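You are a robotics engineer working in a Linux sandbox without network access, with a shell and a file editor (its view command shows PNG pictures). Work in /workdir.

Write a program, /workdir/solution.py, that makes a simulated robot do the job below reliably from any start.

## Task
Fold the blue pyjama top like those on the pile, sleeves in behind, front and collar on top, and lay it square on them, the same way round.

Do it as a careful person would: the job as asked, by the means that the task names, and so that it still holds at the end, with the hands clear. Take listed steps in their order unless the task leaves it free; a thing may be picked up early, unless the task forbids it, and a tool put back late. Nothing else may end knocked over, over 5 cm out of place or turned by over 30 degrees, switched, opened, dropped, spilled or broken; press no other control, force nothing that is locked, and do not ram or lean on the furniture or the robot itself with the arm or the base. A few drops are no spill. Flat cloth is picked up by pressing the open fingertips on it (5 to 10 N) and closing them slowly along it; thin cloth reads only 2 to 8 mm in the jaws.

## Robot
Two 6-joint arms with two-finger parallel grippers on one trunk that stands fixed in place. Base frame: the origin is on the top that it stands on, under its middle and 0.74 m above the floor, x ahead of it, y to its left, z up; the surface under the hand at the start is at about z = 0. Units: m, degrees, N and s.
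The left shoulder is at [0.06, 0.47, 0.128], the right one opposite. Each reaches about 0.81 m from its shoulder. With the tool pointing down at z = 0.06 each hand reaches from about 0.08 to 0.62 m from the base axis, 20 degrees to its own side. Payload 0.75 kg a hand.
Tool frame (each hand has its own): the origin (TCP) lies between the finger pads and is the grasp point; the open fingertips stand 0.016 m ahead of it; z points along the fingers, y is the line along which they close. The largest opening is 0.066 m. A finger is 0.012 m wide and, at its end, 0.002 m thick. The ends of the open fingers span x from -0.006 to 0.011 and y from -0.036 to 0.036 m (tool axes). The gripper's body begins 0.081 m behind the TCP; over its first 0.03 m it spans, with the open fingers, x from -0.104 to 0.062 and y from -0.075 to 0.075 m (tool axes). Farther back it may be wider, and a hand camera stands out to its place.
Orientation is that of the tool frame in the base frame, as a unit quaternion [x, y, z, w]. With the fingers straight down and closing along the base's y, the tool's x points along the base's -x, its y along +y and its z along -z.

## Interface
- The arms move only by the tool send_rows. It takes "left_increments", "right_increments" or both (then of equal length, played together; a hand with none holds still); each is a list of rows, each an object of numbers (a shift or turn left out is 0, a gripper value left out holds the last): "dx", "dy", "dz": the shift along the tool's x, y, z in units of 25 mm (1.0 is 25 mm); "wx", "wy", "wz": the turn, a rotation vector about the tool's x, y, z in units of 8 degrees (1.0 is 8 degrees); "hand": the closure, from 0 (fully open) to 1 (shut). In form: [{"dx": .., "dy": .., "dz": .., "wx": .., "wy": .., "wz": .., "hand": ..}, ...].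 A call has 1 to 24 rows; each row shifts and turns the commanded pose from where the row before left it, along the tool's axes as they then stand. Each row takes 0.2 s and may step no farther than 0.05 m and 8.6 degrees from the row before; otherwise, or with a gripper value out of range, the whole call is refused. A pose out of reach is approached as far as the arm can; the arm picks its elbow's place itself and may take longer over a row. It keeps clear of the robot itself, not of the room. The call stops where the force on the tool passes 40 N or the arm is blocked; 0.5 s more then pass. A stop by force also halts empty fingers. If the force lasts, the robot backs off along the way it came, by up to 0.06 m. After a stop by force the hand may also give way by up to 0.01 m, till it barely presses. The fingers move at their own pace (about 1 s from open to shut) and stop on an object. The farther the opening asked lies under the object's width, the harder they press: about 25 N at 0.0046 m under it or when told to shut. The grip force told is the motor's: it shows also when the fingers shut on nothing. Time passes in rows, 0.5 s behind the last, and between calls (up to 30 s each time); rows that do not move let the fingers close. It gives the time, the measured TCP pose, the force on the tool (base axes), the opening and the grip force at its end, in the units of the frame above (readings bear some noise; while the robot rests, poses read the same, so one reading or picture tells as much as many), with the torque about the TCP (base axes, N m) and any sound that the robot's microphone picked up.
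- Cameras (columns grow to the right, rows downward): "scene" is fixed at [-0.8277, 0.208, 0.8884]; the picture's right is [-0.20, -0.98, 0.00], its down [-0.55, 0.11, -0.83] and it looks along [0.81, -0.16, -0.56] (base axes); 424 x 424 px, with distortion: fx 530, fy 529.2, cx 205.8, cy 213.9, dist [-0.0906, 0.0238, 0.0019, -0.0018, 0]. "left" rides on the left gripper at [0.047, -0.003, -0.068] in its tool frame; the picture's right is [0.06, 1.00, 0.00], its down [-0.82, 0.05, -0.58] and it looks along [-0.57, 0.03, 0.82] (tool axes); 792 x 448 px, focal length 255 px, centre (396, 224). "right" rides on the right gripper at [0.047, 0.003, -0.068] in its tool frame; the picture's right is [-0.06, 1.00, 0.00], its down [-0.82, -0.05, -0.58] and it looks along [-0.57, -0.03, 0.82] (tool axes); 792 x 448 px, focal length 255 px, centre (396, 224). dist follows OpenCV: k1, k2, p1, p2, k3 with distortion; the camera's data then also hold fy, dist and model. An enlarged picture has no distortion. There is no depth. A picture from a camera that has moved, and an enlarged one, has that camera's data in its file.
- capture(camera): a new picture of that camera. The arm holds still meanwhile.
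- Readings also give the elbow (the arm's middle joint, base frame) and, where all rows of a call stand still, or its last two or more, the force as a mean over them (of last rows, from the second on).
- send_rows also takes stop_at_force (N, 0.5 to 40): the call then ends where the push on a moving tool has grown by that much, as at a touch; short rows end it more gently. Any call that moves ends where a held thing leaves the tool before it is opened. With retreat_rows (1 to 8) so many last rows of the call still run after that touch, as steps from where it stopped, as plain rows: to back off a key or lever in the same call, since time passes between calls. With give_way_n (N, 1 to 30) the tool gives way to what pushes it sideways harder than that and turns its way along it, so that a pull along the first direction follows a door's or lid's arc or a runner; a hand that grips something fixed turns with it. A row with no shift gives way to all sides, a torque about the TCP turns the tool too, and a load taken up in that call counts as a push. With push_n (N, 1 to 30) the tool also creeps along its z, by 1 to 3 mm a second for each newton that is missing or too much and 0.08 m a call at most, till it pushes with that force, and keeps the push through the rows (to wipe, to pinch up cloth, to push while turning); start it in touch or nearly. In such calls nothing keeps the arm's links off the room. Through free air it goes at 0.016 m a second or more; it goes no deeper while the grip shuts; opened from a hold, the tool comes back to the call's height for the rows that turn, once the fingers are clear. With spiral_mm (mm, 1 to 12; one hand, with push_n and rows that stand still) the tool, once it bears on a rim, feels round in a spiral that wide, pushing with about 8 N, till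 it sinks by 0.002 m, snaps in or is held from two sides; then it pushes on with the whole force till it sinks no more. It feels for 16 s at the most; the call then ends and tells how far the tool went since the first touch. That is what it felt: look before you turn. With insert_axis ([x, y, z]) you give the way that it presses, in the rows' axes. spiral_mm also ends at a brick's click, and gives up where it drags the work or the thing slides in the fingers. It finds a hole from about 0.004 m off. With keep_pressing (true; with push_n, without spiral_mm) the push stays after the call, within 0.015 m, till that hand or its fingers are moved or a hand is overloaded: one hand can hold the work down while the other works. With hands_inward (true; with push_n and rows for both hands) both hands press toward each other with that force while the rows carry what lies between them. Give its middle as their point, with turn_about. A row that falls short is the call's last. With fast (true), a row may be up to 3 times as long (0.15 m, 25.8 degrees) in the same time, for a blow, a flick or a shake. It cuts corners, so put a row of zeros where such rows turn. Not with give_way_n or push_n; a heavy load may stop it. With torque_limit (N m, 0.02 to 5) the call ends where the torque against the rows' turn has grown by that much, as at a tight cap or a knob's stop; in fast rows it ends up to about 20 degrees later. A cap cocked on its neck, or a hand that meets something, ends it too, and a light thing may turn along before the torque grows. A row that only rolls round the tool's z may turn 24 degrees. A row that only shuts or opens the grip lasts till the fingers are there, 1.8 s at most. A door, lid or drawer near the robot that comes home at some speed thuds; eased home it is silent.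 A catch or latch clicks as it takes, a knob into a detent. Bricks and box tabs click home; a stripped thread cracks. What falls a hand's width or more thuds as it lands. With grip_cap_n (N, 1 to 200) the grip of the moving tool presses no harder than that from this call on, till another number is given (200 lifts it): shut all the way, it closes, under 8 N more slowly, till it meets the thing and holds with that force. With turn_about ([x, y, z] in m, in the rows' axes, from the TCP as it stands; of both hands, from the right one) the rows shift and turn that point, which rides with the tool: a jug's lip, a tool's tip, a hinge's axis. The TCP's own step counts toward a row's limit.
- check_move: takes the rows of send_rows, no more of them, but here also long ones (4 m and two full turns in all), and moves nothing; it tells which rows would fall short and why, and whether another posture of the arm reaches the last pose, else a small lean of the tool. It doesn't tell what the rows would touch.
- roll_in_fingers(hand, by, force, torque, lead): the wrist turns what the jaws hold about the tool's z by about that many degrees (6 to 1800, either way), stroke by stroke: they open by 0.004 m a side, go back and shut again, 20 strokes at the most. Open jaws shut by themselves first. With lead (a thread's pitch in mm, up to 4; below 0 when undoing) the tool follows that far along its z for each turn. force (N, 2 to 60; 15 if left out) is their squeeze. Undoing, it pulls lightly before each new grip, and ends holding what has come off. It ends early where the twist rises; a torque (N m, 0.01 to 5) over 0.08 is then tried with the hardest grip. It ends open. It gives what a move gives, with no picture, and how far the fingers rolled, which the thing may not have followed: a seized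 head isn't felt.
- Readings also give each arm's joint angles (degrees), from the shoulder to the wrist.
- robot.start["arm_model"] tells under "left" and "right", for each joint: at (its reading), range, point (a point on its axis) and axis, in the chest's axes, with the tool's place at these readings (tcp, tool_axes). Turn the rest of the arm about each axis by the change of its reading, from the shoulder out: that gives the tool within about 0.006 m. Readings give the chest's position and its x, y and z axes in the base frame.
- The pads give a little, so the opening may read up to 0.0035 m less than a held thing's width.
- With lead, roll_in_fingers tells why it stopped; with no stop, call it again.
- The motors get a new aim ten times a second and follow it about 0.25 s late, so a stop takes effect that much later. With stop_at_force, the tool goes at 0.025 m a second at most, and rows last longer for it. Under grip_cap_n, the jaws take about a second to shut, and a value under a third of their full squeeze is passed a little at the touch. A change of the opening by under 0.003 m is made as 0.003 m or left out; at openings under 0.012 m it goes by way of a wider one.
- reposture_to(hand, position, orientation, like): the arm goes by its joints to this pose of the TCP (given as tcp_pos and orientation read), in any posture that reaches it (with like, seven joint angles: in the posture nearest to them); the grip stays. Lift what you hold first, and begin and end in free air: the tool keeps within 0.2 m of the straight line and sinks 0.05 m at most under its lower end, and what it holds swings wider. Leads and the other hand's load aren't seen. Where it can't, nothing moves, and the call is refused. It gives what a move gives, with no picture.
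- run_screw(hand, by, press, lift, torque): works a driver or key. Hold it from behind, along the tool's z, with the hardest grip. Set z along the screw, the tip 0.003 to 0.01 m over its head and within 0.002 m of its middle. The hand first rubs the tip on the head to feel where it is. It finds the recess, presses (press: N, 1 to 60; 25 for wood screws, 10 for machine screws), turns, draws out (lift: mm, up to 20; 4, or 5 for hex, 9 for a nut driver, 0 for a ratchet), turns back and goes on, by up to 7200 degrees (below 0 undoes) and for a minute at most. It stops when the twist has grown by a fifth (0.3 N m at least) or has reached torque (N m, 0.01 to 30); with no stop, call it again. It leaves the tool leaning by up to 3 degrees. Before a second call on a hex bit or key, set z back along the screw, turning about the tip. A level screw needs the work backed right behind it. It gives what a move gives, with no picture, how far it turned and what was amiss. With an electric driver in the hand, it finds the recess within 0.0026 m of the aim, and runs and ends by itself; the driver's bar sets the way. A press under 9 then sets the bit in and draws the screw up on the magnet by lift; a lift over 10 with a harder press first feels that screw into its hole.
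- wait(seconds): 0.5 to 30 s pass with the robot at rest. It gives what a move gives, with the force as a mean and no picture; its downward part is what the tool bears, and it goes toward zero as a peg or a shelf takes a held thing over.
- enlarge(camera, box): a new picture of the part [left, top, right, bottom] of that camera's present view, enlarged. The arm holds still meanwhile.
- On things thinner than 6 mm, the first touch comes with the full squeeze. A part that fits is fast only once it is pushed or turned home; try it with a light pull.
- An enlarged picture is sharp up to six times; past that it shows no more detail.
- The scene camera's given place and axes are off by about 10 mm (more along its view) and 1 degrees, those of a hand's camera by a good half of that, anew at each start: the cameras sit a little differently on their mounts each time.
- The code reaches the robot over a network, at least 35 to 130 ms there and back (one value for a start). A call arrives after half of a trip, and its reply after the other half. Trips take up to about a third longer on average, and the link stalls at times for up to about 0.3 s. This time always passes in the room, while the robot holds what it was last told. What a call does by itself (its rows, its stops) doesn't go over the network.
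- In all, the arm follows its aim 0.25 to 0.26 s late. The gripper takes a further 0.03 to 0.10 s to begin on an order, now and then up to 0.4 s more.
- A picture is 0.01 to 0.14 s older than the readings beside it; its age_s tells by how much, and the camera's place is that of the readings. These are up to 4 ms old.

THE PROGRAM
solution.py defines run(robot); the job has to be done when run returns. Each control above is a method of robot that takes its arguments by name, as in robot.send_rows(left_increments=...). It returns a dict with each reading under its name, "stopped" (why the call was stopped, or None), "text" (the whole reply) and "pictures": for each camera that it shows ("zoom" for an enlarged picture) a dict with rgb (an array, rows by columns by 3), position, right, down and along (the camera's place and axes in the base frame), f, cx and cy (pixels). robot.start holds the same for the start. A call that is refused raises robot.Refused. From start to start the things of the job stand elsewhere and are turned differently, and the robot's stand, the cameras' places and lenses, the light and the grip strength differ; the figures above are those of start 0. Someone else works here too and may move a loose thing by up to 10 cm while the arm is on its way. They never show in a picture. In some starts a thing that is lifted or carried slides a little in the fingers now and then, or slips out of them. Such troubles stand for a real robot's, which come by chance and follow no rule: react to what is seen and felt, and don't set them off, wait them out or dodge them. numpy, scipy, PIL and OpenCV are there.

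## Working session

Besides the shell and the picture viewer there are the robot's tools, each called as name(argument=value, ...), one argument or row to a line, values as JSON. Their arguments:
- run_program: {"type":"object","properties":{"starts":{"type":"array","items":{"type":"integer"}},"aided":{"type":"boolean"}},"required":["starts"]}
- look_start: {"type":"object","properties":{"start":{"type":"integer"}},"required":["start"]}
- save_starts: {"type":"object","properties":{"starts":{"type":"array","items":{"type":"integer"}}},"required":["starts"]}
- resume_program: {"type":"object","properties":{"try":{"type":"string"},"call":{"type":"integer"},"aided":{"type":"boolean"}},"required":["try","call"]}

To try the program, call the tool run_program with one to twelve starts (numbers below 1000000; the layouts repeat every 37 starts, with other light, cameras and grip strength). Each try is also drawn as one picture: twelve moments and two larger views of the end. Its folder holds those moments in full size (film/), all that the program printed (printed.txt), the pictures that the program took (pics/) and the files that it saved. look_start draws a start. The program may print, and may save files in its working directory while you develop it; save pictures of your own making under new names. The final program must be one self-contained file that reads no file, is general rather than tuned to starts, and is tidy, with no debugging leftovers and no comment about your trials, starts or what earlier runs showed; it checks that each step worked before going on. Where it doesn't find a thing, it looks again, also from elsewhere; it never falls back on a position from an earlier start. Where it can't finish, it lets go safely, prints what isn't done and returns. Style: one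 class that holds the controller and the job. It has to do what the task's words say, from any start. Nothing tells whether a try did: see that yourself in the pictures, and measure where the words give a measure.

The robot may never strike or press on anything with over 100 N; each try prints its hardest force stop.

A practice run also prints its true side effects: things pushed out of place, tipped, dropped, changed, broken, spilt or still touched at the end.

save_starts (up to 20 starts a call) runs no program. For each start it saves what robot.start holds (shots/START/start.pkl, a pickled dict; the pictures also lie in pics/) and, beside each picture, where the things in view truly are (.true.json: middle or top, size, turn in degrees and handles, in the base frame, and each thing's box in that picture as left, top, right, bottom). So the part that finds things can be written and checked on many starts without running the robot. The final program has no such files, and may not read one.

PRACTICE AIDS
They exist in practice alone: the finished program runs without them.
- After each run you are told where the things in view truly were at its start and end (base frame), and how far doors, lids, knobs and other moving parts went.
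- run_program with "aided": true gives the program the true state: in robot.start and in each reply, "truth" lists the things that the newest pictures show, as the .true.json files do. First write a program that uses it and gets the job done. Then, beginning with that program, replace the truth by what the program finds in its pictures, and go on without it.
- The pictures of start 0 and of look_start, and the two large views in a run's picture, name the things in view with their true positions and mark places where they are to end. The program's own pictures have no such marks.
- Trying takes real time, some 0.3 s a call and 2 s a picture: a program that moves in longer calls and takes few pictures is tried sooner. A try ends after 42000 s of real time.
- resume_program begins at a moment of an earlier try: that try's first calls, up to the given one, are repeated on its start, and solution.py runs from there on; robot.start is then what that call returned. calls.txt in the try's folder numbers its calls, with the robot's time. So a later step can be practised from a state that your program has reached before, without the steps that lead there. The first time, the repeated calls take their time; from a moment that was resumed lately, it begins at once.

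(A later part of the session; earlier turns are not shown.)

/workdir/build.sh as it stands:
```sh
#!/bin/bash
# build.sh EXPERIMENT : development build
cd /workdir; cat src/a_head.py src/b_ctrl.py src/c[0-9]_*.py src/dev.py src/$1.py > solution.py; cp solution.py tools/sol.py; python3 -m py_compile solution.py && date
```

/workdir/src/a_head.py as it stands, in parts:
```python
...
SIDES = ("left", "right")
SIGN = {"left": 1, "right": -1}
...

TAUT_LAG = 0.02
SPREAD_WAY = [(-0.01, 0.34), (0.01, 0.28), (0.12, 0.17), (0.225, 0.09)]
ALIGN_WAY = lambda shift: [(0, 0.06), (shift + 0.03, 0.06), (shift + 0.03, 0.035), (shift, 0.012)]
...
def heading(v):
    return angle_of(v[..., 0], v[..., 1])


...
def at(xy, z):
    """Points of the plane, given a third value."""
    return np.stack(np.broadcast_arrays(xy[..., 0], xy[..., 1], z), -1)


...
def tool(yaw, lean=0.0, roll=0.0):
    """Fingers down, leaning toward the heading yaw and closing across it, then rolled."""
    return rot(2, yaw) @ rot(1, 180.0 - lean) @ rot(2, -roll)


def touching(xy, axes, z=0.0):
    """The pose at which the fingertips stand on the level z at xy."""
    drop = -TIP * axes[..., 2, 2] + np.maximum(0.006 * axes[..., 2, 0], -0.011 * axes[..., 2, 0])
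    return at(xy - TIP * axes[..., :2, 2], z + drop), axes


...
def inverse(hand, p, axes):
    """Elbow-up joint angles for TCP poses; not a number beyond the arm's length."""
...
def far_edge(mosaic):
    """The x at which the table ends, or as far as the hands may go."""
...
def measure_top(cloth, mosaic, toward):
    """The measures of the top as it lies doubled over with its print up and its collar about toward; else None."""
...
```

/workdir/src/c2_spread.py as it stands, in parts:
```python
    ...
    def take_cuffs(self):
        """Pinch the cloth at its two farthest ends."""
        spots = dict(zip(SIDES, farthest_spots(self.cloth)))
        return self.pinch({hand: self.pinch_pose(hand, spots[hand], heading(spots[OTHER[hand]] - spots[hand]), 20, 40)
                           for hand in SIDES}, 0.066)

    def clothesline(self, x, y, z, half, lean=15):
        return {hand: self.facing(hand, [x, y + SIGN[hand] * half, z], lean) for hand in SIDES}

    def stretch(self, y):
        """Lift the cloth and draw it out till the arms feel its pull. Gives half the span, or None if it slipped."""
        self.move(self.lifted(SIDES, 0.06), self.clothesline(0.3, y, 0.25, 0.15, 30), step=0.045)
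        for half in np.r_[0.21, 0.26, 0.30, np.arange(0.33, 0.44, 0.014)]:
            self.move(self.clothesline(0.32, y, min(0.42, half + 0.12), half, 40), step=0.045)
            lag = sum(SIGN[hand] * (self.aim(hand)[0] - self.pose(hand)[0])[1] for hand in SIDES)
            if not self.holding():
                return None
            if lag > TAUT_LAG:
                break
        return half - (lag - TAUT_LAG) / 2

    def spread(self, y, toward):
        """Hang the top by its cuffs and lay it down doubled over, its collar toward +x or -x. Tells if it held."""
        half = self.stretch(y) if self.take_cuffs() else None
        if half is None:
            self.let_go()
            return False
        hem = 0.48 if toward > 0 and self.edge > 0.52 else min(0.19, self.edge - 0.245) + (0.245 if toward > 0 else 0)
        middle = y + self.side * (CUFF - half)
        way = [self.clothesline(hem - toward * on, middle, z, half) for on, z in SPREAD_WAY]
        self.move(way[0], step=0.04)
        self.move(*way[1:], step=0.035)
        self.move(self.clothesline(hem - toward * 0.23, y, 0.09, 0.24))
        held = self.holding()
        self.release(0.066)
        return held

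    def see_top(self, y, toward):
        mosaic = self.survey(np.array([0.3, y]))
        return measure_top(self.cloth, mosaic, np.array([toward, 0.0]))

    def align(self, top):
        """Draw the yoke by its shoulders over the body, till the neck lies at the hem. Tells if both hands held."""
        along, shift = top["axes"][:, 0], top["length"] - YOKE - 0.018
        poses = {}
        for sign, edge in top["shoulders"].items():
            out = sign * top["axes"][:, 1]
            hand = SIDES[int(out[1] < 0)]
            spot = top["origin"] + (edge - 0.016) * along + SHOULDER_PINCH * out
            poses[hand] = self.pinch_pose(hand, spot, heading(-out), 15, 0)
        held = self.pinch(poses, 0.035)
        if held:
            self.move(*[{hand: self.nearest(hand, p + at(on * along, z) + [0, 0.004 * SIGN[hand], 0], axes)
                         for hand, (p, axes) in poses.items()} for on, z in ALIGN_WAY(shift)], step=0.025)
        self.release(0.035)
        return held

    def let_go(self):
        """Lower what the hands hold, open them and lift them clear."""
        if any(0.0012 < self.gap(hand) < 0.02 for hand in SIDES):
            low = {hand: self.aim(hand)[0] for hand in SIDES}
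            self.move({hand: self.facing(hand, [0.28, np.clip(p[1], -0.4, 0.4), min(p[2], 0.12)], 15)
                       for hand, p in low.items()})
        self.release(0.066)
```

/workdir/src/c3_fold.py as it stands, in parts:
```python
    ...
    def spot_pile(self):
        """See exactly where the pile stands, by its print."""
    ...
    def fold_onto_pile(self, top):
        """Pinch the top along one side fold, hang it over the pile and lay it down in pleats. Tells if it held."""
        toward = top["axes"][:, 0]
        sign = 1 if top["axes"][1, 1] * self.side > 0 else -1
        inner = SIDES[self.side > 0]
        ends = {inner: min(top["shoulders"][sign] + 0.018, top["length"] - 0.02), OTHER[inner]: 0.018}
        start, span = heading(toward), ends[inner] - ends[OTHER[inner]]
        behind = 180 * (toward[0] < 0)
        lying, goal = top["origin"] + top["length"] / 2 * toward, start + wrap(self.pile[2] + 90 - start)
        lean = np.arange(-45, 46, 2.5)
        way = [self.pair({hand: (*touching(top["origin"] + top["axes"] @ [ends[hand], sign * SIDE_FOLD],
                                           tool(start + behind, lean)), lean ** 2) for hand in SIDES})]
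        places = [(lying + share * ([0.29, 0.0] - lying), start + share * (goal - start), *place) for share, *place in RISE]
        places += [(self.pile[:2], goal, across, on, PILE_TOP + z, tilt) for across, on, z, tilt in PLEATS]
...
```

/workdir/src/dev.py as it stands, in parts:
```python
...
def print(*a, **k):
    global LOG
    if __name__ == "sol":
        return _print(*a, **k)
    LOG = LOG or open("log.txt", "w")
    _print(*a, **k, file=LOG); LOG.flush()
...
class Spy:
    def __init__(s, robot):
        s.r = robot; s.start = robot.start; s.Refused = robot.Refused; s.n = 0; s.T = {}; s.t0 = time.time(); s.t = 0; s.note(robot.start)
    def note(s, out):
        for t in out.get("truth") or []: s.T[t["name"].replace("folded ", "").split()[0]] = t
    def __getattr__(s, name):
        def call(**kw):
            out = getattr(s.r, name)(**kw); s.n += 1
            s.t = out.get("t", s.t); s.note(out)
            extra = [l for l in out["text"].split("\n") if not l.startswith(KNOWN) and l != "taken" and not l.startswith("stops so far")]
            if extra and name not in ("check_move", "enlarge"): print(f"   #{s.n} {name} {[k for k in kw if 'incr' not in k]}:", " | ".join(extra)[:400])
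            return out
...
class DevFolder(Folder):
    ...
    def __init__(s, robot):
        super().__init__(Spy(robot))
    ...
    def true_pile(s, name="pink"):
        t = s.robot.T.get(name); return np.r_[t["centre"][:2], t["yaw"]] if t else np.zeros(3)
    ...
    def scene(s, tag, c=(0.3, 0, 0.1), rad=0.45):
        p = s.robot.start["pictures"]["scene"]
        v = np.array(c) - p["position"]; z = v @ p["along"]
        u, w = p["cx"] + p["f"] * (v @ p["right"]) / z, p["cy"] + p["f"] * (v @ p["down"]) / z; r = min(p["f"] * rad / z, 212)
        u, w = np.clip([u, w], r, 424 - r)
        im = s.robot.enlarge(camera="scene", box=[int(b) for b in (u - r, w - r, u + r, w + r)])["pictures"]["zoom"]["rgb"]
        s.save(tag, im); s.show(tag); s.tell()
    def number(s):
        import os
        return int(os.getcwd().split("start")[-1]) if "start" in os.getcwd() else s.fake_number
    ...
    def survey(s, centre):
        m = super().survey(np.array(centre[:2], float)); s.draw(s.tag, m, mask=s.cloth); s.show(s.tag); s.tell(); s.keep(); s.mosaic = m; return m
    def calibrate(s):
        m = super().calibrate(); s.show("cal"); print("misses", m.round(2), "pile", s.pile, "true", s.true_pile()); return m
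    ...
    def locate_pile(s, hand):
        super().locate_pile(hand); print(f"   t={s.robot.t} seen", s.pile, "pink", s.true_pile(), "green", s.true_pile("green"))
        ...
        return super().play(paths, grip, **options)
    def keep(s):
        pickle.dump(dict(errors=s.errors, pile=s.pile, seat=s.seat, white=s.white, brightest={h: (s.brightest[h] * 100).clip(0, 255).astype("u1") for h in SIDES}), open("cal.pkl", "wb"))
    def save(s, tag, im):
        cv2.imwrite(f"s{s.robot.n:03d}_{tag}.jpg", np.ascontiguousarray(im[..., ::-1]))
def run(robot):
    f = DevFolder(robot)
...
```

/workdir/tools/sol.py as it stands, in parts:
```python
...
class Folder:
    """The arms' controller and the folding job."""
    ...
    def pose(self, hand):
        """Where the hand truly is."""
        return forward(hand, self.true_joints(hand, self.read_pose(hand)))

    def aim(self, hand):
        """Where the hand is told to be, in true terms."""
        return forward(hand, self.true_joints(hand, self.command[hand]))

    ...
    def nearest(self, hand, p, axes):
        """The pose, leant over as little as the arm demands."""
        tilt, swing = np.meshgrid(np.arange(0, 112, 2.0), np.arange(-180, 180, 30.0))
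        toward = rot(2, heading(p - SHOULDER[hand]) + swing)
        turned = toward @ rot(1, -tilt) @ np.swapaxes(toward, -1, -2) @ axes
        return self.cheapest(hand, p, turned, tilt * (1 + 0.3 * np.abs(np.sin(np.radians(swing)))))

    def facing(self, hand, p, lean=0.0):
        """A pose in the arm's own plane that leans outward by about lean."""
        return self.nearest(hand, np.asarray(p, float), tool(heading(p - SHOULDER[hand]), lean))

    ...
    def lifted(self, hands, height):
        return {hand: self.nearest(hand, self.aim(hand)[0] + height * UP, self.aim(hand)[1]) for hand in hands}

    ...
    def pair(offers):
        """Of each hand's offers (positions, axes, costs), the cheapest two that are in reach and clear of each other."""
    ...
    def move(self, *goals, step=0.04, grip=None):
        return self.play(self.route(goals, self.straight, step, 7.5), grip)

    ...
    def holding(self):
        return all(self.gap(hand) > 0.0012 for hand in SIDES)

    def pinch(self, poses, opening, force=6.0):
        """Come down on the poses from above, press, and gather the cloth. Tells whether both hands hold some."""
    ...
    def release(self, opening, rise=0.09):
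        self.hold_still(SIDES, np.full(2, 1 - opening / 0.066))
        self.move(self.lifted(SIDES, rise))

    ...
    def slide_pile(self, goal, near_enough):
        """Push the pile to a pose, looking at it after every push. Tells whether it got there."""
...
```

View /workdir/v/a.png

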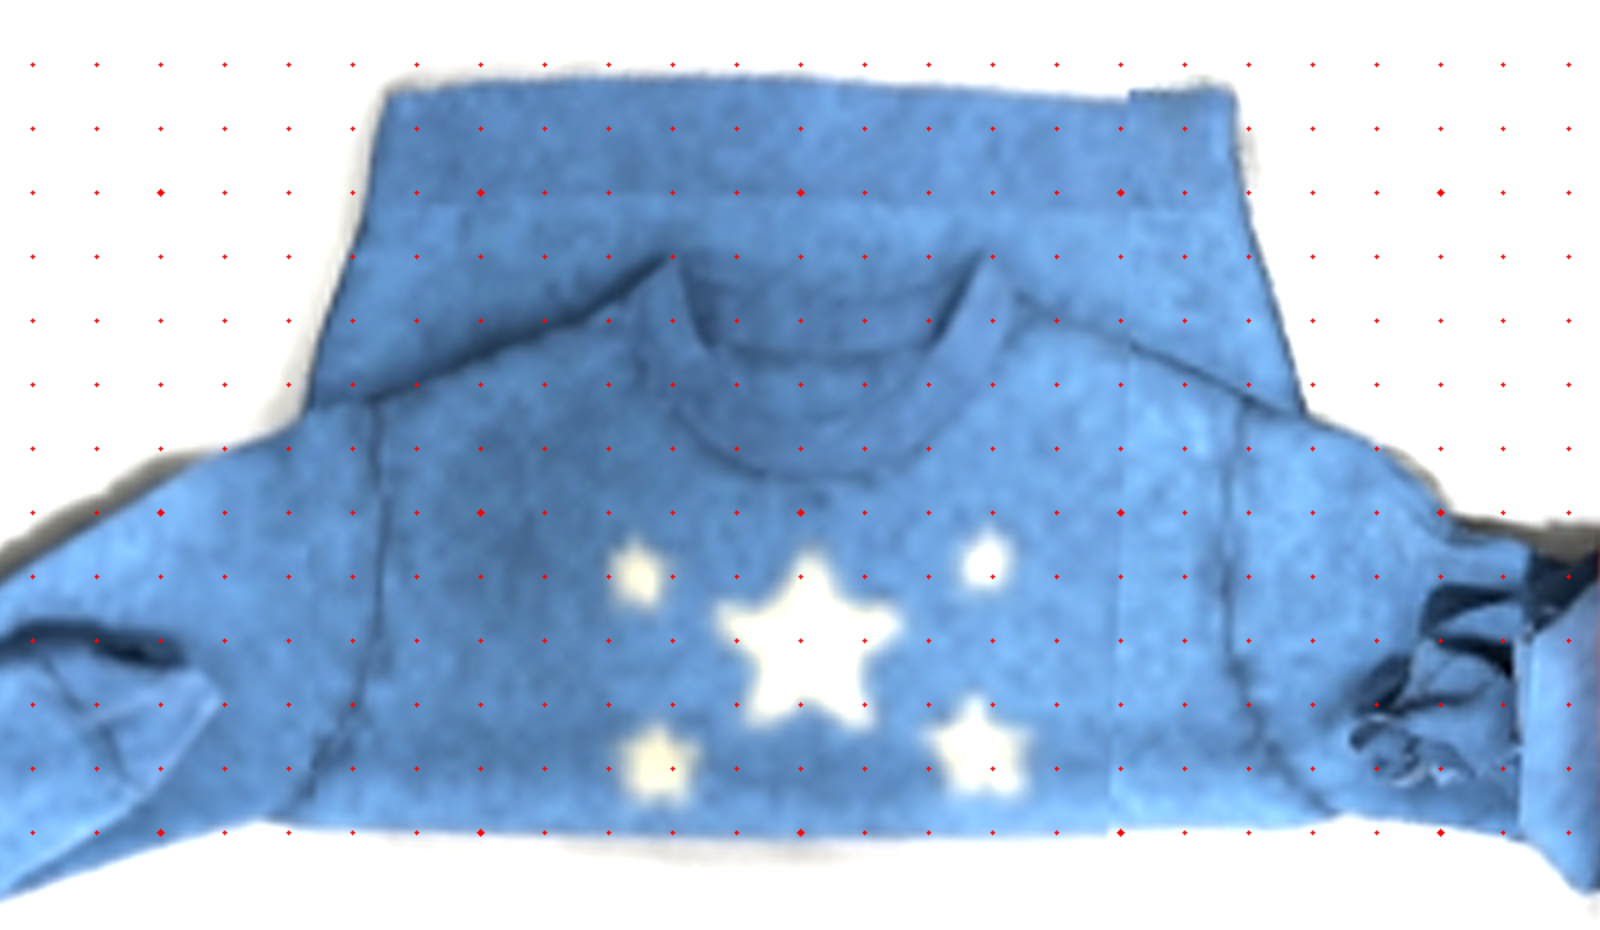

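```bash
cd /workdir && cp -r src old/src_015 && python3 - <<'E'
import re
p='src/c2_spread.py'; s=open(p).read()
a=s.index('    def stretch'); b=s.index('    def see_top')
s=s[:a]+'''    def stretch(self, y):
        """Lift the cloth and draw it out till the arms feel its pull. Gives half the span, or None if it slipped."""
        self.move(self.lifted(SIDES, 0.06), self.clothesline(0.3, y, 0.25, 0.15, 30), step=0.045)
        lags = []
        for half in np.r_[0.21, 0.25, 0.285, np.arange(0.315, HALF_MOST, 0.016)]:
            self.move(self.clothesline(0.32, y, min(0.42, half + 0.12), half, 40), step=0.045)
            lags.append(sum(SIGN[hand] * (self.aim(hand)[0] - self.pose(hand)[0])[1] for hand in SIDES))
            if not self.holding():
                return None
            if lags[-1] > min(0.02, np.median(lags[:4]) + TAUT_LAG) and len(lags) > 1:
                return half - EASE
        return half - EASE / 2

    def spread(self, y, toward):
        """Hang the top by its cuffs and lay it down doubled over, its collar toward +x or -x. Tells if it held."""
        half = self.stretch(y) if self.take_cuffs() else None
        if half is None:
            self.let_go()
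            return False
        hem = 0.48 if toward > 0 and self.edge > 0.52 else min(0.19, self.edge - 0.25) + (0.245 if toward > 0 else 0)
        way = [self.clothesline(hem - toward * on, y, z, half) for on, z in SPREAD_WAY]
        self.move(way[0], step=0.04)
        self.move(*way[1:], step=0.035)
        self.move(self.clothesline(min(hem - toward * 0.22, self.edge - 0.12), y, 0.09, 0.25))
        held = self.holding()
        self.release(0.066)
        return held

'''+s[b:]
a=s.index('    def align'); b=s.index('    def let_go')
s=s[:a]+'''    def align(self, top):
        """Draw the yoke over the body by both sides of its collar, till that lies at the hem. Tells if both hands held."""
        along, shift = top["axes"][:, 0], top["length"] - top["star"] - COLLAR
        yaw, tilt, roll = (a.ravel() for a in np.meshgrid([-10, 0, 10], np.arange(-40, 41, 5.0), [0, 180]))
        offers = {}
        for sign in (1, -1):
            out = sign * top["axes"][:, 1]
            spot = top["origin"] + (top["star"] + NECK_PINCH[0]) * along + NECK_PINCH[1] * out
            p, axes = touching(spot, tool(heading(-out) + NECK_TURN + yaw, tilt, roll))
            hand = SIDES[int(out[1] < 0)]
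            offers[hand] = (p, axes, tilt ** 2 + yaw ** 2 + 0.05 * inverse(hand, p, axes)[:, 5] ** 2)
        poses = self.pair(offers)
        held = self.pinch(poses, NECK_OPENING, NECK_FORCE)
        if held:
            self.draw_yoke([{hand: self.nearest(hand, p + at(on * along, z) + [0, 0.003 * SIGN[hand], 0], axes)
                             for hand, (p, axes) in poses.items()} for on, z in ALIGN_WAY(shift)])
        self.release(0.03)
        return held

    def draw_yoke(self, way):
        self.move(*way, step=0.025)

'''+s[b:]
open(p,'w').write(s)

p='src/a_head.py'; s=open(p).read()
s=s.replace("TAUT_LAG = 0.02\n","TAUT_LAG, EASE, HALF_MOST = 0.0045, 0.035, 0.4\nCOLLAR, NECK_PINCH, NECK_TURN, NECK_OPENING, NECK_FORCE = 0.12, (0.085, 0.088), 0, 0.024, 4.0\n")
s=re.sub(r"SPREAD_WAY = .*","SPREAD_WAY = [(-0.02, 0.36), (0.0, 0.31), (0.11, 0.18), (0.235, 0.09)]",s)
s=re.sub(r"ALIGN_WAY = .*","ALIGN_WAY = lambda shift: [(0, 0.055), (shift, 0.05), (shift, 0.008)]",s)
open(p,'w').write(s)

p='src/c3_fold.py'; s=open(p).read()
s=s.replace('min(top["shoulders"][sign] + 0.018, top["length"] - 0.02)','min(top["star"] + 0.078, top["length"] - 0.02)')
open(p,'w').write(s)

p='src/dev.py'; s=open(p).read()
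s=s.replace('''    def __init__(s, robot):
        super().__init__(Spy(robot))
''','''    def __init__(s, robot):
        s.resumed = robot.start["t"] > 1
        if not s.resumed:
            return super().__init__(Spy(robot))
        import glob
        s.robot, s.state, s.push_table = Spy(robot), robot.start, None
        f = sorted(glob.glob(f"/workdir/runs/*_start{s.number()}/k*_{robot.start['t']:.1f}.pkl"))[-1]; print("resumed", f)
        k = pickle.load(open(f, "rb")); s.__dict__.update(k); s.robot.n = k["n"]; s.robot.T = {**k.get("T", {}), **s.robot.T}; s.state = k.get("state") or s.state
        s.brightest = {h: v.astype("f4") / 100 for h, v in s.brightest.items()}; s.mosaic = s.mosaic.astype("f4") / 180
''')
s=s.replace("s.keep(); s.mosaic = m; return m","s.mosaic = m; s.keep(); return m")
a=s.index("    def keep"); b=s.index("    def save")
s=s[:a]+'''    def keep(s):
        k = {a: b for a, b in s.__dict__.items() if a not in ("robot", "push_table", "resumed")}
        k.update(brightest={h: (s.brightest[h] * 100).clip(0, 255).astype("u1") for h in SIDES}, mosaic=(s.mosaic * 180).clip(0, 255).astype("u1"), n=s.robot.n, T=s.robot.T, state={a: b for a, b in s.state.items() if a != "pictures"})
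        pickle.dump(k, open(f"k{s.robot.n:03d}_{s.robot.t:.1f}.pkl", "wb"))
'''+s[b:]
s+='''def _draw_yoke(s, way):
    s.move(*way[:2], step=0.025); s.scene("yoke", (s.aim("left")[0] + s.aim("right")[0]) / 2, 0.2); s.move(*way[2:], step=0.025)
DevFolder.draw_yoke = _draw_yoke
def good_top(top): return bool(top) and 0.17 < top["length"] < 0.28 and top["waves"].max() < 0.015
def tell_top(top): print("TOP", {k: np.round(v, 3).tolist() if k != "shoulders" else np.round(list(v.values()), 3).tolist() for k, v in top.items()} if top else None)
'''
open(p,'w').write(s)
E
cat > src/e13.py <<'E'
STARTS = [111, 112, 113, 114, 115, 116, 117, 118, 119, 120, 123, 125]
PINCH = [dict(NECK_TURN=t, NECK_OPENING=o, NECK_FORCE=F) for t in (0, 90) for F in (2.5, 6.0) for o in (0.018, 0.024, 0.03)]
SPR = [dict(EASE=0.02), dict(EASE=0.035), dict(EASE=0.05), dict(EASE=0.0, HALF_MOST=0.35)]
PLAN = {n: {**PINCH[k], **SPR[k % 4]} for k, n in enumerate(STARTS)}
def experiment(f):
    V = PLAN.get(f.number(), {}); globals().update({k: v for k, v in V.items() if k.isupper()}); print(V)
    if not f.resumed:
        f.calibrate(); f.side = 1 if f.pile[1] > 0 else -1
        f.tag = "heap"; m = f.survey([0.3, -0.08 * f.side]); f.edge = far_edge(m); print("edge", f.edge)
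    y, toward = -0.14 * f.side, -f.side
    if not f.resumed:
        stand = np.array([min(0.26, f.edge - 0.12), 0.205 * f.side, 90 + 90 * f.side])
        f.locate_pile(SIDES[f.side < 0]); f.pile_home = f.pile.copy()
        print("OUT", f.slide_pile(stand, 0.022), f.true_pile())
        f.tag = "heap"; f.survey([0.3, y])
    top = measure_top(f.cloth, f.mosaic, np.array([toward, 0.0])) if f.resumed else None
    for k in range(2):
        if good_top(top): break
        print("spread", f.spread(y, toward)); f.tag = "L"; top = f.see_top(y, toward); tell_top(top)
    if not good_top(top): return
    for k in range(2):
        held = f.align(top); print("align", held); f.tag = "A"; top = f.see_top(y, toward); tell_top(top)
        if held or not good_top(top): break
        globals().update(NECK_OPENING=NECK_OPENING + 0.006)
    if not (good_top(top) and abs(top["length"] - top["star"] - COLLAR) < 0.02 and 0.185 < top["length"] < 0.22): return
    f.spot_pile(); print("pile", f.pile, f.true_pile())
    print("fold", f.fold_onto_pile(top)); f.finish()
E
./build.sh e13; cat tools/t12.py; cat tools/fake.py | head -60
```

```text
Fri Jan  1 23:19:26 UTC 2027
"""Dry run of spread, align and fold for reach."""
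import sys,os,time; sys.path.insert(0,'/workdir/tools')
from fake import *; from tr import truth
import cv2; from sol import *
os.makedirs('/tmp/w',exist_ok=True); os.chdir('/tmp/w'); rnd=np.random.default_rng(1)
for k in [int(a) for a in sys.argv[1:]] or range(37):
    r=Fake(k); f=sol.DevFolder(r); L=[]; sol.print=lambda *a,**k:L.append(' '.join(map(str,a))); T=truth(k); f.scene=lambda *a:None
    f.side=1 if T['pink']['centre'][1]>0 else -1; f.edge=min(.56,{5:.37,33:.362,22:.42,4:.416}.get(k,.5)) if f.side>0 else .56
    f.pile=np.array([min(0.26,f.edge-0.12),0.205*f.side,90+90*f.side])+rnd.uniform(-1,1,3)*[.02,.02,10]
    m=np.zeros(sol.MAP_SHAPE,'u1'); c=np.array(T['blue']['own_corners'])[:2,:2]; cv2.line(m,*[tuple(to_cell(p).astype(int).tolist()) for p in c],1,5); f.cloth=m>0
    f.travel({h:f.home(h) for h in sol.SIDES}); y=-.14*f.side; toward=-f.side*(-1 if os.environ.get('FLIP') else 1); sol.TAUT_LAG=-1; stage='spread'; t0=time.time()
    f.stretch=lambda y,f=f:(f.move(f.lifted(SIDES,.06),f.clothesline(.3,y,.25,.15,30),f.clothesline(.32,y,.42,.39,40)),rnd.uniform(.36,.41))[1]
    try:
        f.spread(y,toward); x=np.mean([f.aim(h)[0][0] for h in SIDES]); stage='align'
        a=(0 if toward>0 else 180)+rnd.uniform(-5,5); top=dict(origin=np.array([x+rnd.uniform(-.01,.01),y+rnd.uniform(-.02,.02)]),axes=rot(2,a)[:2,:2],length=.232,shoulders={1:.122,-1:.122})
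        f.travel({h:f.home(h) for h in sol.SIDES}); f.align(top); stage='fold'
        top['origin']=top['origin']+.04*top['axes'][:,0]; top['length']=.195; top['shoulders']={1:.138,-1:.138}
        f.travel({h:f.home(h) for h in sol.SIDES}); f.fold_onto_pile(top); stage='ok'
    except sol.GiveUp as e: stage+=repr(e)
    if os.environ.get("V"): print(*L,sep="\n")
    print(k,f.side,stage,f.pile,'t',round(r.st['t']),'cpu',round(time.time()-t0),[l for l in L if '!!' in l][:3],sorted(r.warn)[:1])
"""Kinematics-only stand-in, to catch reach errors and typos before a real try."""
import sys, pickle, json, glob, os, importlib, numpy as np
sys.path.insert(0, '/workdir/tools')
import sol
from scipy.spatial.transform import Rotation
class Fake:
    class Refused(Exception): pass
    def __init__(s, k):
        s.start = pickle.load(open(f'/workdir/shots/{k}/start.pkl', 'rb')); T = {}
        for f in glob.glob(f'/workdir/shots/{k}/pics/*.true.json'):
            for t in json.load(open(f))['things']: T[t['name']] = t
        s.start['truth'] = list(T.values()); s.st = dict(s.start); s.st['text'] = ''; s.st['stopped'] = None; s.st['t'] = 0
        s.p = {h: (np.array(s.st[h + '_tcp_pos']), Rotation.from_quat(s.st[h + '_orientation']).as_matrix()) for h in sol.SIDES}; s.warn = set()
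    def send_rows(s, fast=False, **kw):
        n = max(len(kw.get(h + '_increments', [])) for h in sol.SIDES); assert 0 < n <= 24
        for i in range(n):
            for h in sol.SIDES:
                if h + '_increments' not in kw: continue
                r = kw[h + '_increments'][i]; p, R = s.p[h]
                d = np.array([r['dx'], r['dy'], r['dz']]) * .025; w = np.array([r['wx'], r['wy'], r['wz']]) * 8
                assert np.linalg.norm(d) <= .05 * (3 if fast else 1) and np.linalg.norm(w) <= 8.6 * (3 if fast else 1), (h, d, w)
                s.p[h] = (p + R @ d, R @ Rotation.from_rotvec(w, degrees=True).as_matrix())
                q = sol.inverse(h, *s.p[h])
                if np.isnan(q).any() or (q < sol.JOINT_MIN - 8).any() or (q > sol.JOINT_MAX + 5).any(): s.warn.add(f'{h} limit t={s.st["t"]:.0f} {s.p[h][0].round(2)} {None if q is None else q.round()}')
                if 'hand' in r: s.st[h + '_finger_gap'] = max(0.004, .066 * (1 - r['hand']))
        s.st['t'] += .2 * n + .6
        for h in sol.SIDES:
            s.st[h + '_tcp_pos'] = s.p[h][0]; s.st[h + '_orientation'] = Rotation.from_matrix(s.p[h][1]).as_quat()
        return dict(s.st)
    def wait(s, seconds): s.st['t'] += seconds; return dict(s.st)
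    def capture(s, camera): return dict(s.st, pictures=s.start['pictures'])
    def enlarge(s, camera, box): return dict(s.st, pictures=dict(zoom=s.start['pictures'][camera]))
```

```bash
cd /workdir && sed -i 's/length=.232,shoulders/length=.232,star=.06,shoulders/; s/top\[.length.\]=.195;/top["length"]=.205; top["star"]=.085;/; s/rnd.uniform(.36,.41)/rnd.uniform(.32,.39)/; s/sol.TAUT_LAG=-1;/sol.NECK_TURN=int(os.environ.get("TURN",0));/; s/x=np.mean(\[f.aim(h)\[0\]\[0\] for h in SIDES\])/x=(0.25 if toward>0 else min(.42,f.edge-.025))/' tools/t12.py && (TURN=0 python3 tools/t12.py 0 1 2 3 4 5 6 33 > /tmp/a.txt 2>&1 & TURN=90 python3 tools/t12.py 0 1 2 3 4 5 6 33 > /tmp/b.txt 2>&1; wait; cat /tmp/a.txt /tmp/b.txt | cut -c1-250)
```

```text
0 -1 ok [ 0.26  -0.187 -7.117] t 60 cpu 2 [] []
1 1 ok [  0.256   0.207 170.551] t 62 cpu 2 [] []
2 1 ok [  0.252   0.203 172.681] t 61 cpu 2 [] []
3 -1 ok [ 0.251 -0.206  9.615] t 61 cpu 2 [] []
4 1 ok [  0.246   0.224 180.321] t 61 cpu 2 [] []
5 1 spreadGiveUp('the right hand cannot reach [ 0.1  -0.49  0.36]') [  0.267   0.187 180.572] t 12 cpu 0 [] []
6 -1 ok [ 0.242 -0.199  7.053] t 61 cpu 2 [] []
33 1 spreadGiveUp('the right hand cannot reach [ 0.09 -0.52  0.36]') [  0.242   0.215 172.958] t 11 cpu 0 [] []
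0 -1 ok [ 0.26  -0.187 -7.117] t 60 cpu 2 [] []
1 1 ok [  0.256   0.207 170.551] t 62 cpu 2 [] []
2 1 ok [  0.252   0.203 172.681] t 61 cpu 2 [] []
3 -1 ok [ 0.251 -0.206  9.615] t 61 cpu 2 [] []
4 1 ok [  0.246   0.224 180.321] t 61 cpu 2 [] []
5 1 spreadGiveUp('the right hand cannot reach [ 0.1  -0.49  0.36]') [  0.267   0.187 180.572] t 12 cpu 0 [] []
6 -1 ok [ 0.242 -0.199  7.053] t 61 cpu 2 [] []
33 1 spreadGiveUp('the right hand cannot reach [ 0.09 -0.52  0.36]') [  0.242   0.215 172.958] t 11 cpu 0 [] []
```

```bash
cd /workdir && python3 - <<'E'
import sys; sys.path.insert(0,'tools')
import sol; from sol import *
f=sol.Folder.__new__(sol.Folder)
for z in (0.36,0.31,0.25,0.18,0.09):
    print('z',z)
    for y in (0.36,0.40,0.44,0.48,0.52,0.56):
        row=[]
        for x in np.arange(0.06,0.27,0.02):
            try: p,a=f.facing('left',[x,y,z],15); row.append(f"{np.degrees(np.arccos(-a[2,2])):4.0f}")
            except GiveUp: row.append('   -')
        print(y,*row)
E
```

```text
z 0.36
0.36   15   15   15   15   15   15   15   15   15   15   15
0.4   15   15   15   15   15   15   15   15   15   15   15
0.44    -    -    -   15   15   15   15   15   15   15   15
0.48    -    -    -   17   15   15   15   15   15   15   15
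0.52    -    -   17   15   15   15   15   15   15   15   15
0.56   15   15   15   15   15   15   15   15   15   15   15
z 0.31
0.36   15   15   15   15   15   15   15   15   15   15   15
0.4   15   15   15   15   15   15   15   15   15   15   15
0.44    -    -   13   15   15   15   15   15   15   15   15
0.48    -    -   11   15   15   15   15   15   15   15   15
0.52   13   15   15   15   15   15   15   15   15   15   15
0.56   15   15   15   15   15   15   15   15   15   15   15
z 0.25
0.36   15   15   15   15   15   15   15   15   15   15   15
0.4   15   15   15   15   15   15   15   15   15   15   15
0.44    7    9   13   15   15   15   15   15   15   15   15
0.48    -    5   11   15   15   15   15   15   15   15   15
0.52   13   15   15   15   15   15   15   15   15   15   15
0.56   15   15   15   15   15   15   15   15   15   15   15
z 0.18
0.36   15   15   15   15   15   15   15   15   15   15   15
0.4   15   15   15   15   15   15   15   15   15   15   15
0.44    -    -   13   15   15   15   15   15   15   15   15
0.48    -    -   11   15   15   15   15   15   15   15   15
0.52   13   15   15   15   15   15   15   15   15   15   15
0.56   15   15   15   15   15   15   15   15   15   15   15
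z 0.09
0.36    -    -    -    -    9   15   15   15   15   15   15
0.4    -    -    -    -    -    -   11   15   15   15   15
0.44    -    -    -    -    -    -    -   13   15   15   15
0.48    -    -    -    -    -    -    -   11   15   15   15
0.52    -    -    -    -    -    -   81   15   15   15   15
0.56    -    -    -    -    -   19   15   15   15   15   15
```

```bash
cd /workdir && sed -i 's/way = \[self.clothesline(hem - toward \* on, y, z, half)/way = [self.clothesline(max(hem - toward * on, 0.125), y, z, half)/' src/c2_spread.py && ./build.sh e13 && python3 tools/t12.py 5 33 | cut -c1-250
```

```text
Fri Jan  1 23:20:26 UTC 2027
5 1 ok [  0.25    0.223 172.883] t 61 cpu 2 [] []
33 1 ok [  0.238   0.207 170.551] t 60 cpu 2 [] []
```

run_program(
  starts=[111,112,113,114,115,116,117,118,119,120,123,125],
  aided=true,
)

```text
start 111: the program ran to its end; ended at 251 s after 195 calls; force stops 0; side effects: pyjama pile was pushed out of place; picture: runs/016_start111/film.png
truly, at the start (base frame, m): blue pyjama top middle [0.176, 0.142, 0.028], its own corners (two of the hem, then the upper outer ends) [[0.2, 0.235, 0.004], [0.214, 0.025, 0.002], [0.168, 0.127, 0.001], [0.153, 0.139, 0.001]], the middle of its top edge [0.245, 0.11, 0.002], 16% lying open; dial middle [0.548, -0.64, 0.048], turned to 0.0 degrees (shut 0.0, open 355.0); folded pink pyjama top middle [0.159, -0.26, 0.039], turned -100.0 degrees
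truly, at the end (base frame, m): blue pyjama top middle [0.26, -0.227, 0.072], its own corners (two of the hem, then the upper outer ends) [[0.174, -0.28, 0.047], [0.332, -0.198, 0.055], [0.318, -0.143, 0.058], [0.191, -0.102, 0.063]], the middle of its top edge [0.274, -0.111, 0.055], 22% lying open; dial middle [0.548, -0.64, 0.048], turned to 0.0 degrees (shut 0.0, open 355.0); kitchen timer middle [0.548, -0.64, 0.017], turned -105.0 degrees
truly, parts that move: dial turns from 0 (shut) to 355 (open) degrees: 0 at the start, 0 to 0 on the way, 0 at the end

start 112: the program ran to its end; ended at 202 s after 170 calls; force stops 0; side effects: pyjama pile was pushed out of place; picture: runs/016_start112/film.png
truly, at the start (base frame, m): blue pyjama top middle [0.333, -0.177, 0.028], its own corners (two of the hem, then the upper outer ends) [[0.315, -0.271, 0.004], [0.288, -0.063, 0.002], [0.341, -0.161, 0.001], [0.356, -0.173, 0.001]], the middle of its top edge [0.262, -0.15, 0.002], 16% lying open; folded pink pyjama top middle [0.292, 0.268, 0.039], turned 69.0 degrees; folded green pyjama top middle [0.278, 0.261, 0.013], turned 66.0 degrees
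truly, at the end (base frame, m): blue pyjama top middle [0.345, -0.179, 0.009], its own corners (two of the hem, then the upper outer ends) [[0.439, -0.409, 0.006], [0.419, 0.115, 0.032], [0.286, -0.027, 0.004], [0.288, -0.351, 0.005]], the middle of its top edge [0.249, -0.185, 0.006], 54% lying open; folded pink pyjama top middle [0.24, 0.193, 0.039], turned -177.0 degrees; folded green pyjama top middle [0.25, 0.193, 0.013], turned 179.0 degrees
truly, parts that move: dial turns from 0 (shut) to 355 (open) degrees: 0 at the start, 0 to 0 on the way, 0 at the end

start 113: the program ran to its end; ended at 210 s after 178 calls; force stops 0; side effects: pyjama pile was pushed out of place; picture: runs/016_start113/film.png
truly, at the start (base frame, m): blue pyjama top middle [0.185, -0.129, 0.028], its own corners (two of the hem, then the upper outer ends) [[0.204, -0.223, 0.004], [0.101, -0.04, 0.002], [0.187, -0.112, 0.001], [0.205, -0.117, 0.001]], the middle of its top edge [0.109, -0.13, 0.002], 15% lying open; folded pink pyjama top middle [0.228, 0.276, 0.039], turned 74.0 degrees; folded green pyjama top middle [0.215, 0.268, 0.013], turned 71.0 degrees
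truly, at the end (base frame, m): blue pyjama top middle [0.29, -0.174, 0.01], its own corners (two of the hem, then the upper outer ends) [[0.324, -0.433, 0.004], [0.336, 0.12, 0.041], [0.222, -0.02, 0.007], [0.232, -0.341, 0.013]], the middle of its top edge [0.178, -0.185, 0.007], 47% lying open; folded pink pyjama top middle [0.234, 0.215, 0.039], turned -176.0 degrees; folded green pyjama top middle [0.246, 0.223, 0.013], turned -179.0 degrees
truly, parts that move: dial turns from 0 (shut) to 355 (open) degrees: 0 at the start, 0 to 0 on the way, 0 at the end
hind, lean)), lean ** 2) for hand in SIDES})]
                                       ^^^^^^^^^^^^^^^^^^^^^^^^^^^^^^^^^^^^^^^^^^^^^^^^^^^^^^^^^^^
  File "solution.py", line 482, in pair
    raise GiveUp("the hands cannot reach there together")
<run_path>.GiveUp: the hands cannot reach there together

start 114: the program ran to its end; ended at 184 s after 161 calls; force stops 1, the hardest at 54 N; side effects: pyjama pile was pushed out of place; picture: runs/016_start114/film.png
truly, at the start (base frame, m): blue pyjama top middle [0.177, 0.206, 0.028], its own corners (two of the hem, then the upper outer ends) [[0.148, 0.297, 0.004], [0.272, 0.127, 0.002], [0.178, 0.188, 0.001], [0.159, 0.191, 0.001]], the middle of its top edge [0.253, 0.215, 0.002], 15% lying open; dial middle [0.548, -0.54, 0.048], turned to 0.0 degrees (shut 0.0, open 355.0); kitchen timer middle [0.548, -0.54, 0.017], turned -105.0 degrees; folded pink pyjama top middle [0.23, -0.298, 0.039], turned -103.0 degrees; folded green pyjama top middle [0.242, -0.288, 0.013], turned -105.0 degrees
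truly, at the end (base frame, m): blue pyjama top middle [0.326, 0.182, 0.009], its own corners (two of the hem, then the upper outer ends) [[0.298, 0.457, 0.01], [0.236, -0.09, 0.015], [0.392, 0.036, 0.003], [0.377, 0.344, 0.007]], the middle of its top edge [0.425, 0.191, 0.006], 52% lying open; folded pink pyjama top middle [0.26, -0.213, 0.039], turned 0.0 degrees; folded green pyjama top middle [0.252, -0.213, 0.013], turned -4.0 degrees
truly, parts that move: dial turns from 0 (shut) to 355 (open) degrees: 0 at the start, 0 to 0 on the way, 0 at the end

start 115: the program ran to its end; ended at 194 s after 164 calls; force stops 0; side effects: pyjama pile was pushed out of place; picture: runs/016_start115/film.png
truly, at the start (base frame, m): blue pyjama top middle [0.194, -0.155, 0.028], its own corners (two of the hem, then the upper outer ends) [[0.165, -0.246, 0.004], [0.163, -0.036, 0.002], [0.203, -0.14, 0.001], [0.217, -0.154, 0.001]], the middle of its top edge [0.127, -0.119, 0.002], 15% lying open; folded pink pyjama top middle [0.132, 0.214, 0.039], turned 82.0 degrees; folded green pyjama top middle [0.122, 0.203, 0.013], turned 80.0 degrees
truly, at the end (base frame, m): blue pyjama top middle [0.31, -0.176, 0.01], its own corners (two of the hem, then the upper outer ends) [[0.293, -0.438, 0.004], [0.257, 0.08, 0.008], [0.275, -0.024, 0.002], [0.265, -0.338, 0.007]], the middle of its top edge [0.221, -0.186, 0.007], 46% lying open; folded pink pyjama top middle [0.266, 0.203, 0.039], turned -174.0 degrees; folded green pyjama top middle [0.28, 0.213, 0.013], turned -177.0 degrees
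truly, parts that move: dial turns from 0 (shut) to 355 (open) degrees: 0 at the start, 0 to 0 on the way, 0 at the end
hind, lean)), lean ** 2) for hand in SIDES})]
                                       ^^^^^^^^^^^^^^^^^^^^^^^^^^^^^^^^^^^^^^^^^^^^^^^^^^^^^^^^^^^
  File "solution.py", line 482, in pair
    raise GiveUp("the hands cannot reach there together")
<run_path>.GiveUp: the hands cannot reach there together

start 116: the program ran to its end; ended at 196 s after 166 calls; force stops 1, the hardest at 40 N; side effects: pyjama pile was pushed out of place; picture: runs/016_start116/film.png
truly, at the start (base frame, m): blue pyjama top middle [0.138, -0.219, 0.028], its own corners (two of the hem, then the upper outer ends) [[0.1, -0.307, 0.004], [0.118, -0.098, 0.002], [0.148, -0.205, 0.001], [0.161, -0.22, 0.001]], the middle of its top edge [0.074, -0.177, 0.002], 16% lying open; folded pink pyjama top middle [0.195, 0.204, 0.039], turned 72.0 degrees; folded green pyjama top middle [0.182, 0.197, 0.013], turned 69.0 degrees
truly, at the end (base frame, m): blue pyjama top middle [0.256, -0.197, 0.01], its own corners (two of the hem, then the upper outer ends) [[0.228, -0.375, 0.008], [0.23, 0.051, 0.016], [0.2, -0.046, 0.005], [0.214, -0.361, 0.009]], the middle of its top edge [0.155, -0.206, 0.007], 47% lying open; folded pink pyjama top middle [0.246, 0.194, 0.039], turned -173.0 degrees; folded green pyjama top middle [0.259, 0.201, 0.013], turned -173.0 degrees
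truly, parts that move: dial turns from 0 (shut) to 355 (open) degrees: 0 at the start, 0 to 0 on the way, 0 at the end
hind, lean)), lean ** 2) for hand in SIDES})]
                                       ^^^^^^^^^^^^^^^^^^^^^^^^^^^^^^^^^^^^^^^^^^^^^^^^^^^^^^^^^^^
  File "solution.py", line 482, in pair
    raise GiveUp("the hands cannot reach there together")
<run_path>.GiveUp: the hands cannot reach there together

start 117: the program ran to its end; ended at 161 s after 149 calls; force stops 0; side effects: pyjama pile was pushed out of place; picture: runs/016_start117/film.png
truly, at the start (base frame, m): blue pyjama top middle [0.189, 0.23, 0.028], its own corners (two of the hem, then the upper outer ends) [[0.187, 0.326, 0.004], [0.256, 0.128, 0.002], [0.185, 0.214, 0.001], [0.167, 0.222, 0.001]], the middle of its top edge [0.264, 0.218, 0.002], 15% lying open; dial middle [0.548, -0.54, 0.048], turned to 0.0 degrees (shut 0.0, open 355.0); kitchen timer middle [0.548, -0.54, 0.017], turned -105.0 degrees; folded pink pyjama top middle [0.235, -0.254, 0.039], turned -58.0 degrees; folded green pyjama top middle [0.23, -0.235, 0.013], turned -61.0 degrees
truly, at the end (base frame, m): blue pyjama top middle [0.353, 0.188, 0.009], its own corners (two of the hem, then the upper outer ends) [[0.341, 0.327, 0.005], [0.254, -0.121, 0.039], [0.386, -0.001, 0.001], [0.489, 0.293, 0.005]], the middle of its top edge [0.466, 0.129, 0.002], 56% lying open; folded pink pyjama top middle [0.257, -0.231, 0.039], turned 3.0 degrees; folded green pyjama top middle [0.248, -0.224, 0.013], turned -3.0 degrees
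truly, parts that move: dial turns from 0 (shut) to 355 (open) degrees: 0 at the start, 0 to 0 on the way, 0 at the end

start 118: the program ran to its end; ended at 209 s after 168 calls; force stops 0; side effects: pyjama pile was pushed out of place; picture: runs/016_start118/film.png
truly, at the start (base frame, m): blue pyjama top middle [0.28, -0.08, 0.028], its own corners (two of the hem, then the upper outer ends) [[0.293, -0.174, 0.004], [0.201, 0.015, 0.002], [0.283, -0.062, 0.001], [0.301, -0.068, 0.001]], the middle of its top edge [0.204, -0.076, 0.002], 15% lying open; folded pink pyjama top middle [0.305, 0.389, 0.039], turned 118.0 degrees; folded green pyjama top middle [0.313, 0.37, 0.013], turned 115.0 degrees
truly, at the end (base frame, m): blue pyjama top middle [0.327, -0.175, 0.01], its own corners (two of the hem, then the upper outer ends) [[0.374, -0.425, 0.005], [0.398, 0.122, 0.005], [0.262, -0.027, 0.004], [0.258, -0.339, 0.005]], the middle of its top edge [0.214, -0.189, 0.006], 46% lying open; folded pink pyjama top middle [0.273, 0.206, 0.039], turned 178.0 degrees; folded green pyjama top middle [0.284, 0.202, 0.013], turned 173.0 degrees
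truly, parts that move: dial turns from 0 (shut) to 355 (open) degrees: 0 at the start, 0 to 0 on the way, 0 at the end
hind, lean)), lean ** 2) for hand in SIDES})]
                                       ^^^^^^^^^^^^^^^^^^^^^^^^^^^^^^^^^^^^^^^^^^^^^^^^^^^^^^^^^^^
  File "solution.py", line 482, in pair
    raise GiveUp("the hands cannot reach there together")
<run_path>.GiveUp: the hands cannot reach there together

start 119: the program ran to its end; ended at 222 s after 173 calls; force stops 0; side effects: pyjama pile was pushed out of place; picture: runs/016_start119/film.png
truly, at the start (base frame, m): blue pyjama top middle [0.237, -0.142, 0.028], its own corners (two of the hem, then the upper outer ends) [[0.247, -0.238, 0.004], [0.161, -0.046, 0.002], [0.24, -0.125, 0.001], [0.258, -0.132, 0.001]], the middle of its top edge [0.162, -0.136, 0.002], 16% lying open
truly, at the end (base frame, m): blue pyjama top middle [0.312, -0.171, 0.01], its own corners (two of the hem, then the upper outer ends) [[0.295, -0.407, 0.01], [0.158, 0.082, 0.006], [0.319, -0.021, 0.001], [0.329, -0.336, 0.004]], the middle of its top edge [0.289, -0.181, 0.006], 44% lying open; folded pink pyjama top middle [0.23, 0.228, 0.039], turned -165.0 degrees; folded green pyjama top middle [0.25, 0.232, 0.013], turned -171.0 degrees
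truly, parts that move: dial turns from 0 (shut) to 355 (open) degrees: 0 at the start, 0 to 0 on the way, 0 at the end

start 120: the program ran to its end; ended at 212 s after 179 calls; force stops 0; side effects: pyjama pile was pushed out of place; picture: runs/016_start120/film.png
truly, at the start (base frame, m): blue pyjama top middle [0.273, -0.069, 0.028], its own corners (two of the hem, then the upper outer ends) [[0.263, -0.164, 0.004], [0.219, 0.041, 0.002], [0.279, -0.053, 0.001], [0.296, -0.063, 0.001]], the middle of its top edge [0.2, -0.048, 0.002], 16% lying open; folded pink pyjama top middle [0.197, 0.237, 0.039], turned 111.0 degrees; folded green pyjama top middle [0.208, 0.217, 0.013], turned 108.0 degrees
truly, at the end (base frame, m): blue pyjama top middle [0.343, -0.174, 0.009], its own corners (two of the hem, then the upper outer ends) [[0.344, -0.443, 0.005], [0.356, 0.112, 0.039], [0.308, -0.023, 0.004], [0.297, -0.337, 0.005]], the middle of its top edge [0.26, -0.183, 0.006], 51% lying open; folded pink pyjama top middle [0.249, 0.208, 0.039], turned -177.0 degrees; folded green pyjama top middle [0.256, 0.205, 0.013], turned 178.0 degrees

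start 123: the program ran to its end; ended at 194 s after 159 calls; force stops 0; side effects: pyjama pile was pushed out of place; picture: runs/016_start123/film.png
truly, at the start (base frame, m): blue pyjama top middle [0.086, 0.14, 0.028], its own corners (two of the hem, then the upper outer ends) [[0.085, 0.236, 0.004], [0.152, 0.037, 0.002], [0.081, 0.124, 0.001], [0.064, 0.132, 0.001]], the middle of its top edge [0.161, 0.127, 0.002], 15% lying open; dial middle [0.448, -0.64, 0.048], turned to 0.0 degrees (shut 0.0, open 355.0); kitchen timer middle [0.448, -0.64, 0.017], turned -105.0 degrees; folded pink pyjama top middle [0.119, -0.229, 0.039], turned -92.0 degrees; folded green pyjama top middle [0.125, -0.216, 0.013], turned -94.0 degrees
truly, at the end (base frame, m): blue pyjama top middle [0.299, 0.191, 0.009], its own corners (two of the hem, then the upper outer ends) [[0.29, 0.412, 0.014], [0.265, -0.107, 0.058], [0.377, 0.038, 0.004], [0.326, 0.362, 0.007]], the middle of its top edge [0.4, 0.207, 0.006], 55% lying open; folded pink pyjama top middle [0.261, -0.201, 0.039], turned 5.0 degrees; folded green pyjama top middle [0.247, -0.21, 0.013], turned 3.0 degrees
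truly, parts that move: dial turns from 0 (shut) to 355 (open) degrees: 0 at the start, 0 to 0 on the way, 0 at the end

start 125: the program ran to its end; ended at 183 s after 162 calls; force stops 0; side effects: pyjama pile was pushed out of place; picture: runs/016_start125/film.png
truly, at the start (base frame, m): blue pyjama top middle [0.293, -0.14, 0.028], its own corners (two of the hem, then the upper outer ends) [[0.278, -0.235, 0.004], [0.244, -0.028, 0.002], [0.3, -0.124, 0.001], [0.316, -0.135, 0.001]], the middle of its top edge [0.221, -0.115, 0.002], 16% lying open; folded pink pyjama top middle [0.256, 0.258, 0.039], turned 89.0 degrees; folded green pyjama top middle [0.252, 0.245, 0.013], turned 87.0 degrees
truly, at the end (base frame, m): blue pyjama top middle [0.321, -0.17, 0.01], its own corners (two of the hem, then the upper outer ends) [[0.31, -0.43, 0.005], [0.385, 0.111, 0.022], [0.269, -0.021, 0.002], [0.262, -0.325, 0.013]], the middle of its top edge [0.222, -0.177, 0.006], 45% lying open; folded pink pyjama top middle [0.236, 0.197, 0.039], turned -175.0 degrees; folded green pyjama top middle [0.248, 0.208, 0.013], turned -176.0 degrees
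truly, parts that move: dial turns from 0 (shut) to 355 (open) degrees: 0 at the start, 0 to 0 on the way, 0 at the end
hind, lean)), lean ** 2) for hand in SIDES})]
                                       ^^^^^^^^^^^^^^^^^^^^^^^^^^^^^^^^^^^^^^^^^^^^^^^^^^^^^^^^^^^
  File "solution.py", line 482, in pair
    raise GiveUp("the hands cannot reach there together")
<run_path>.GiveUp: the hands cannot reach there together
```

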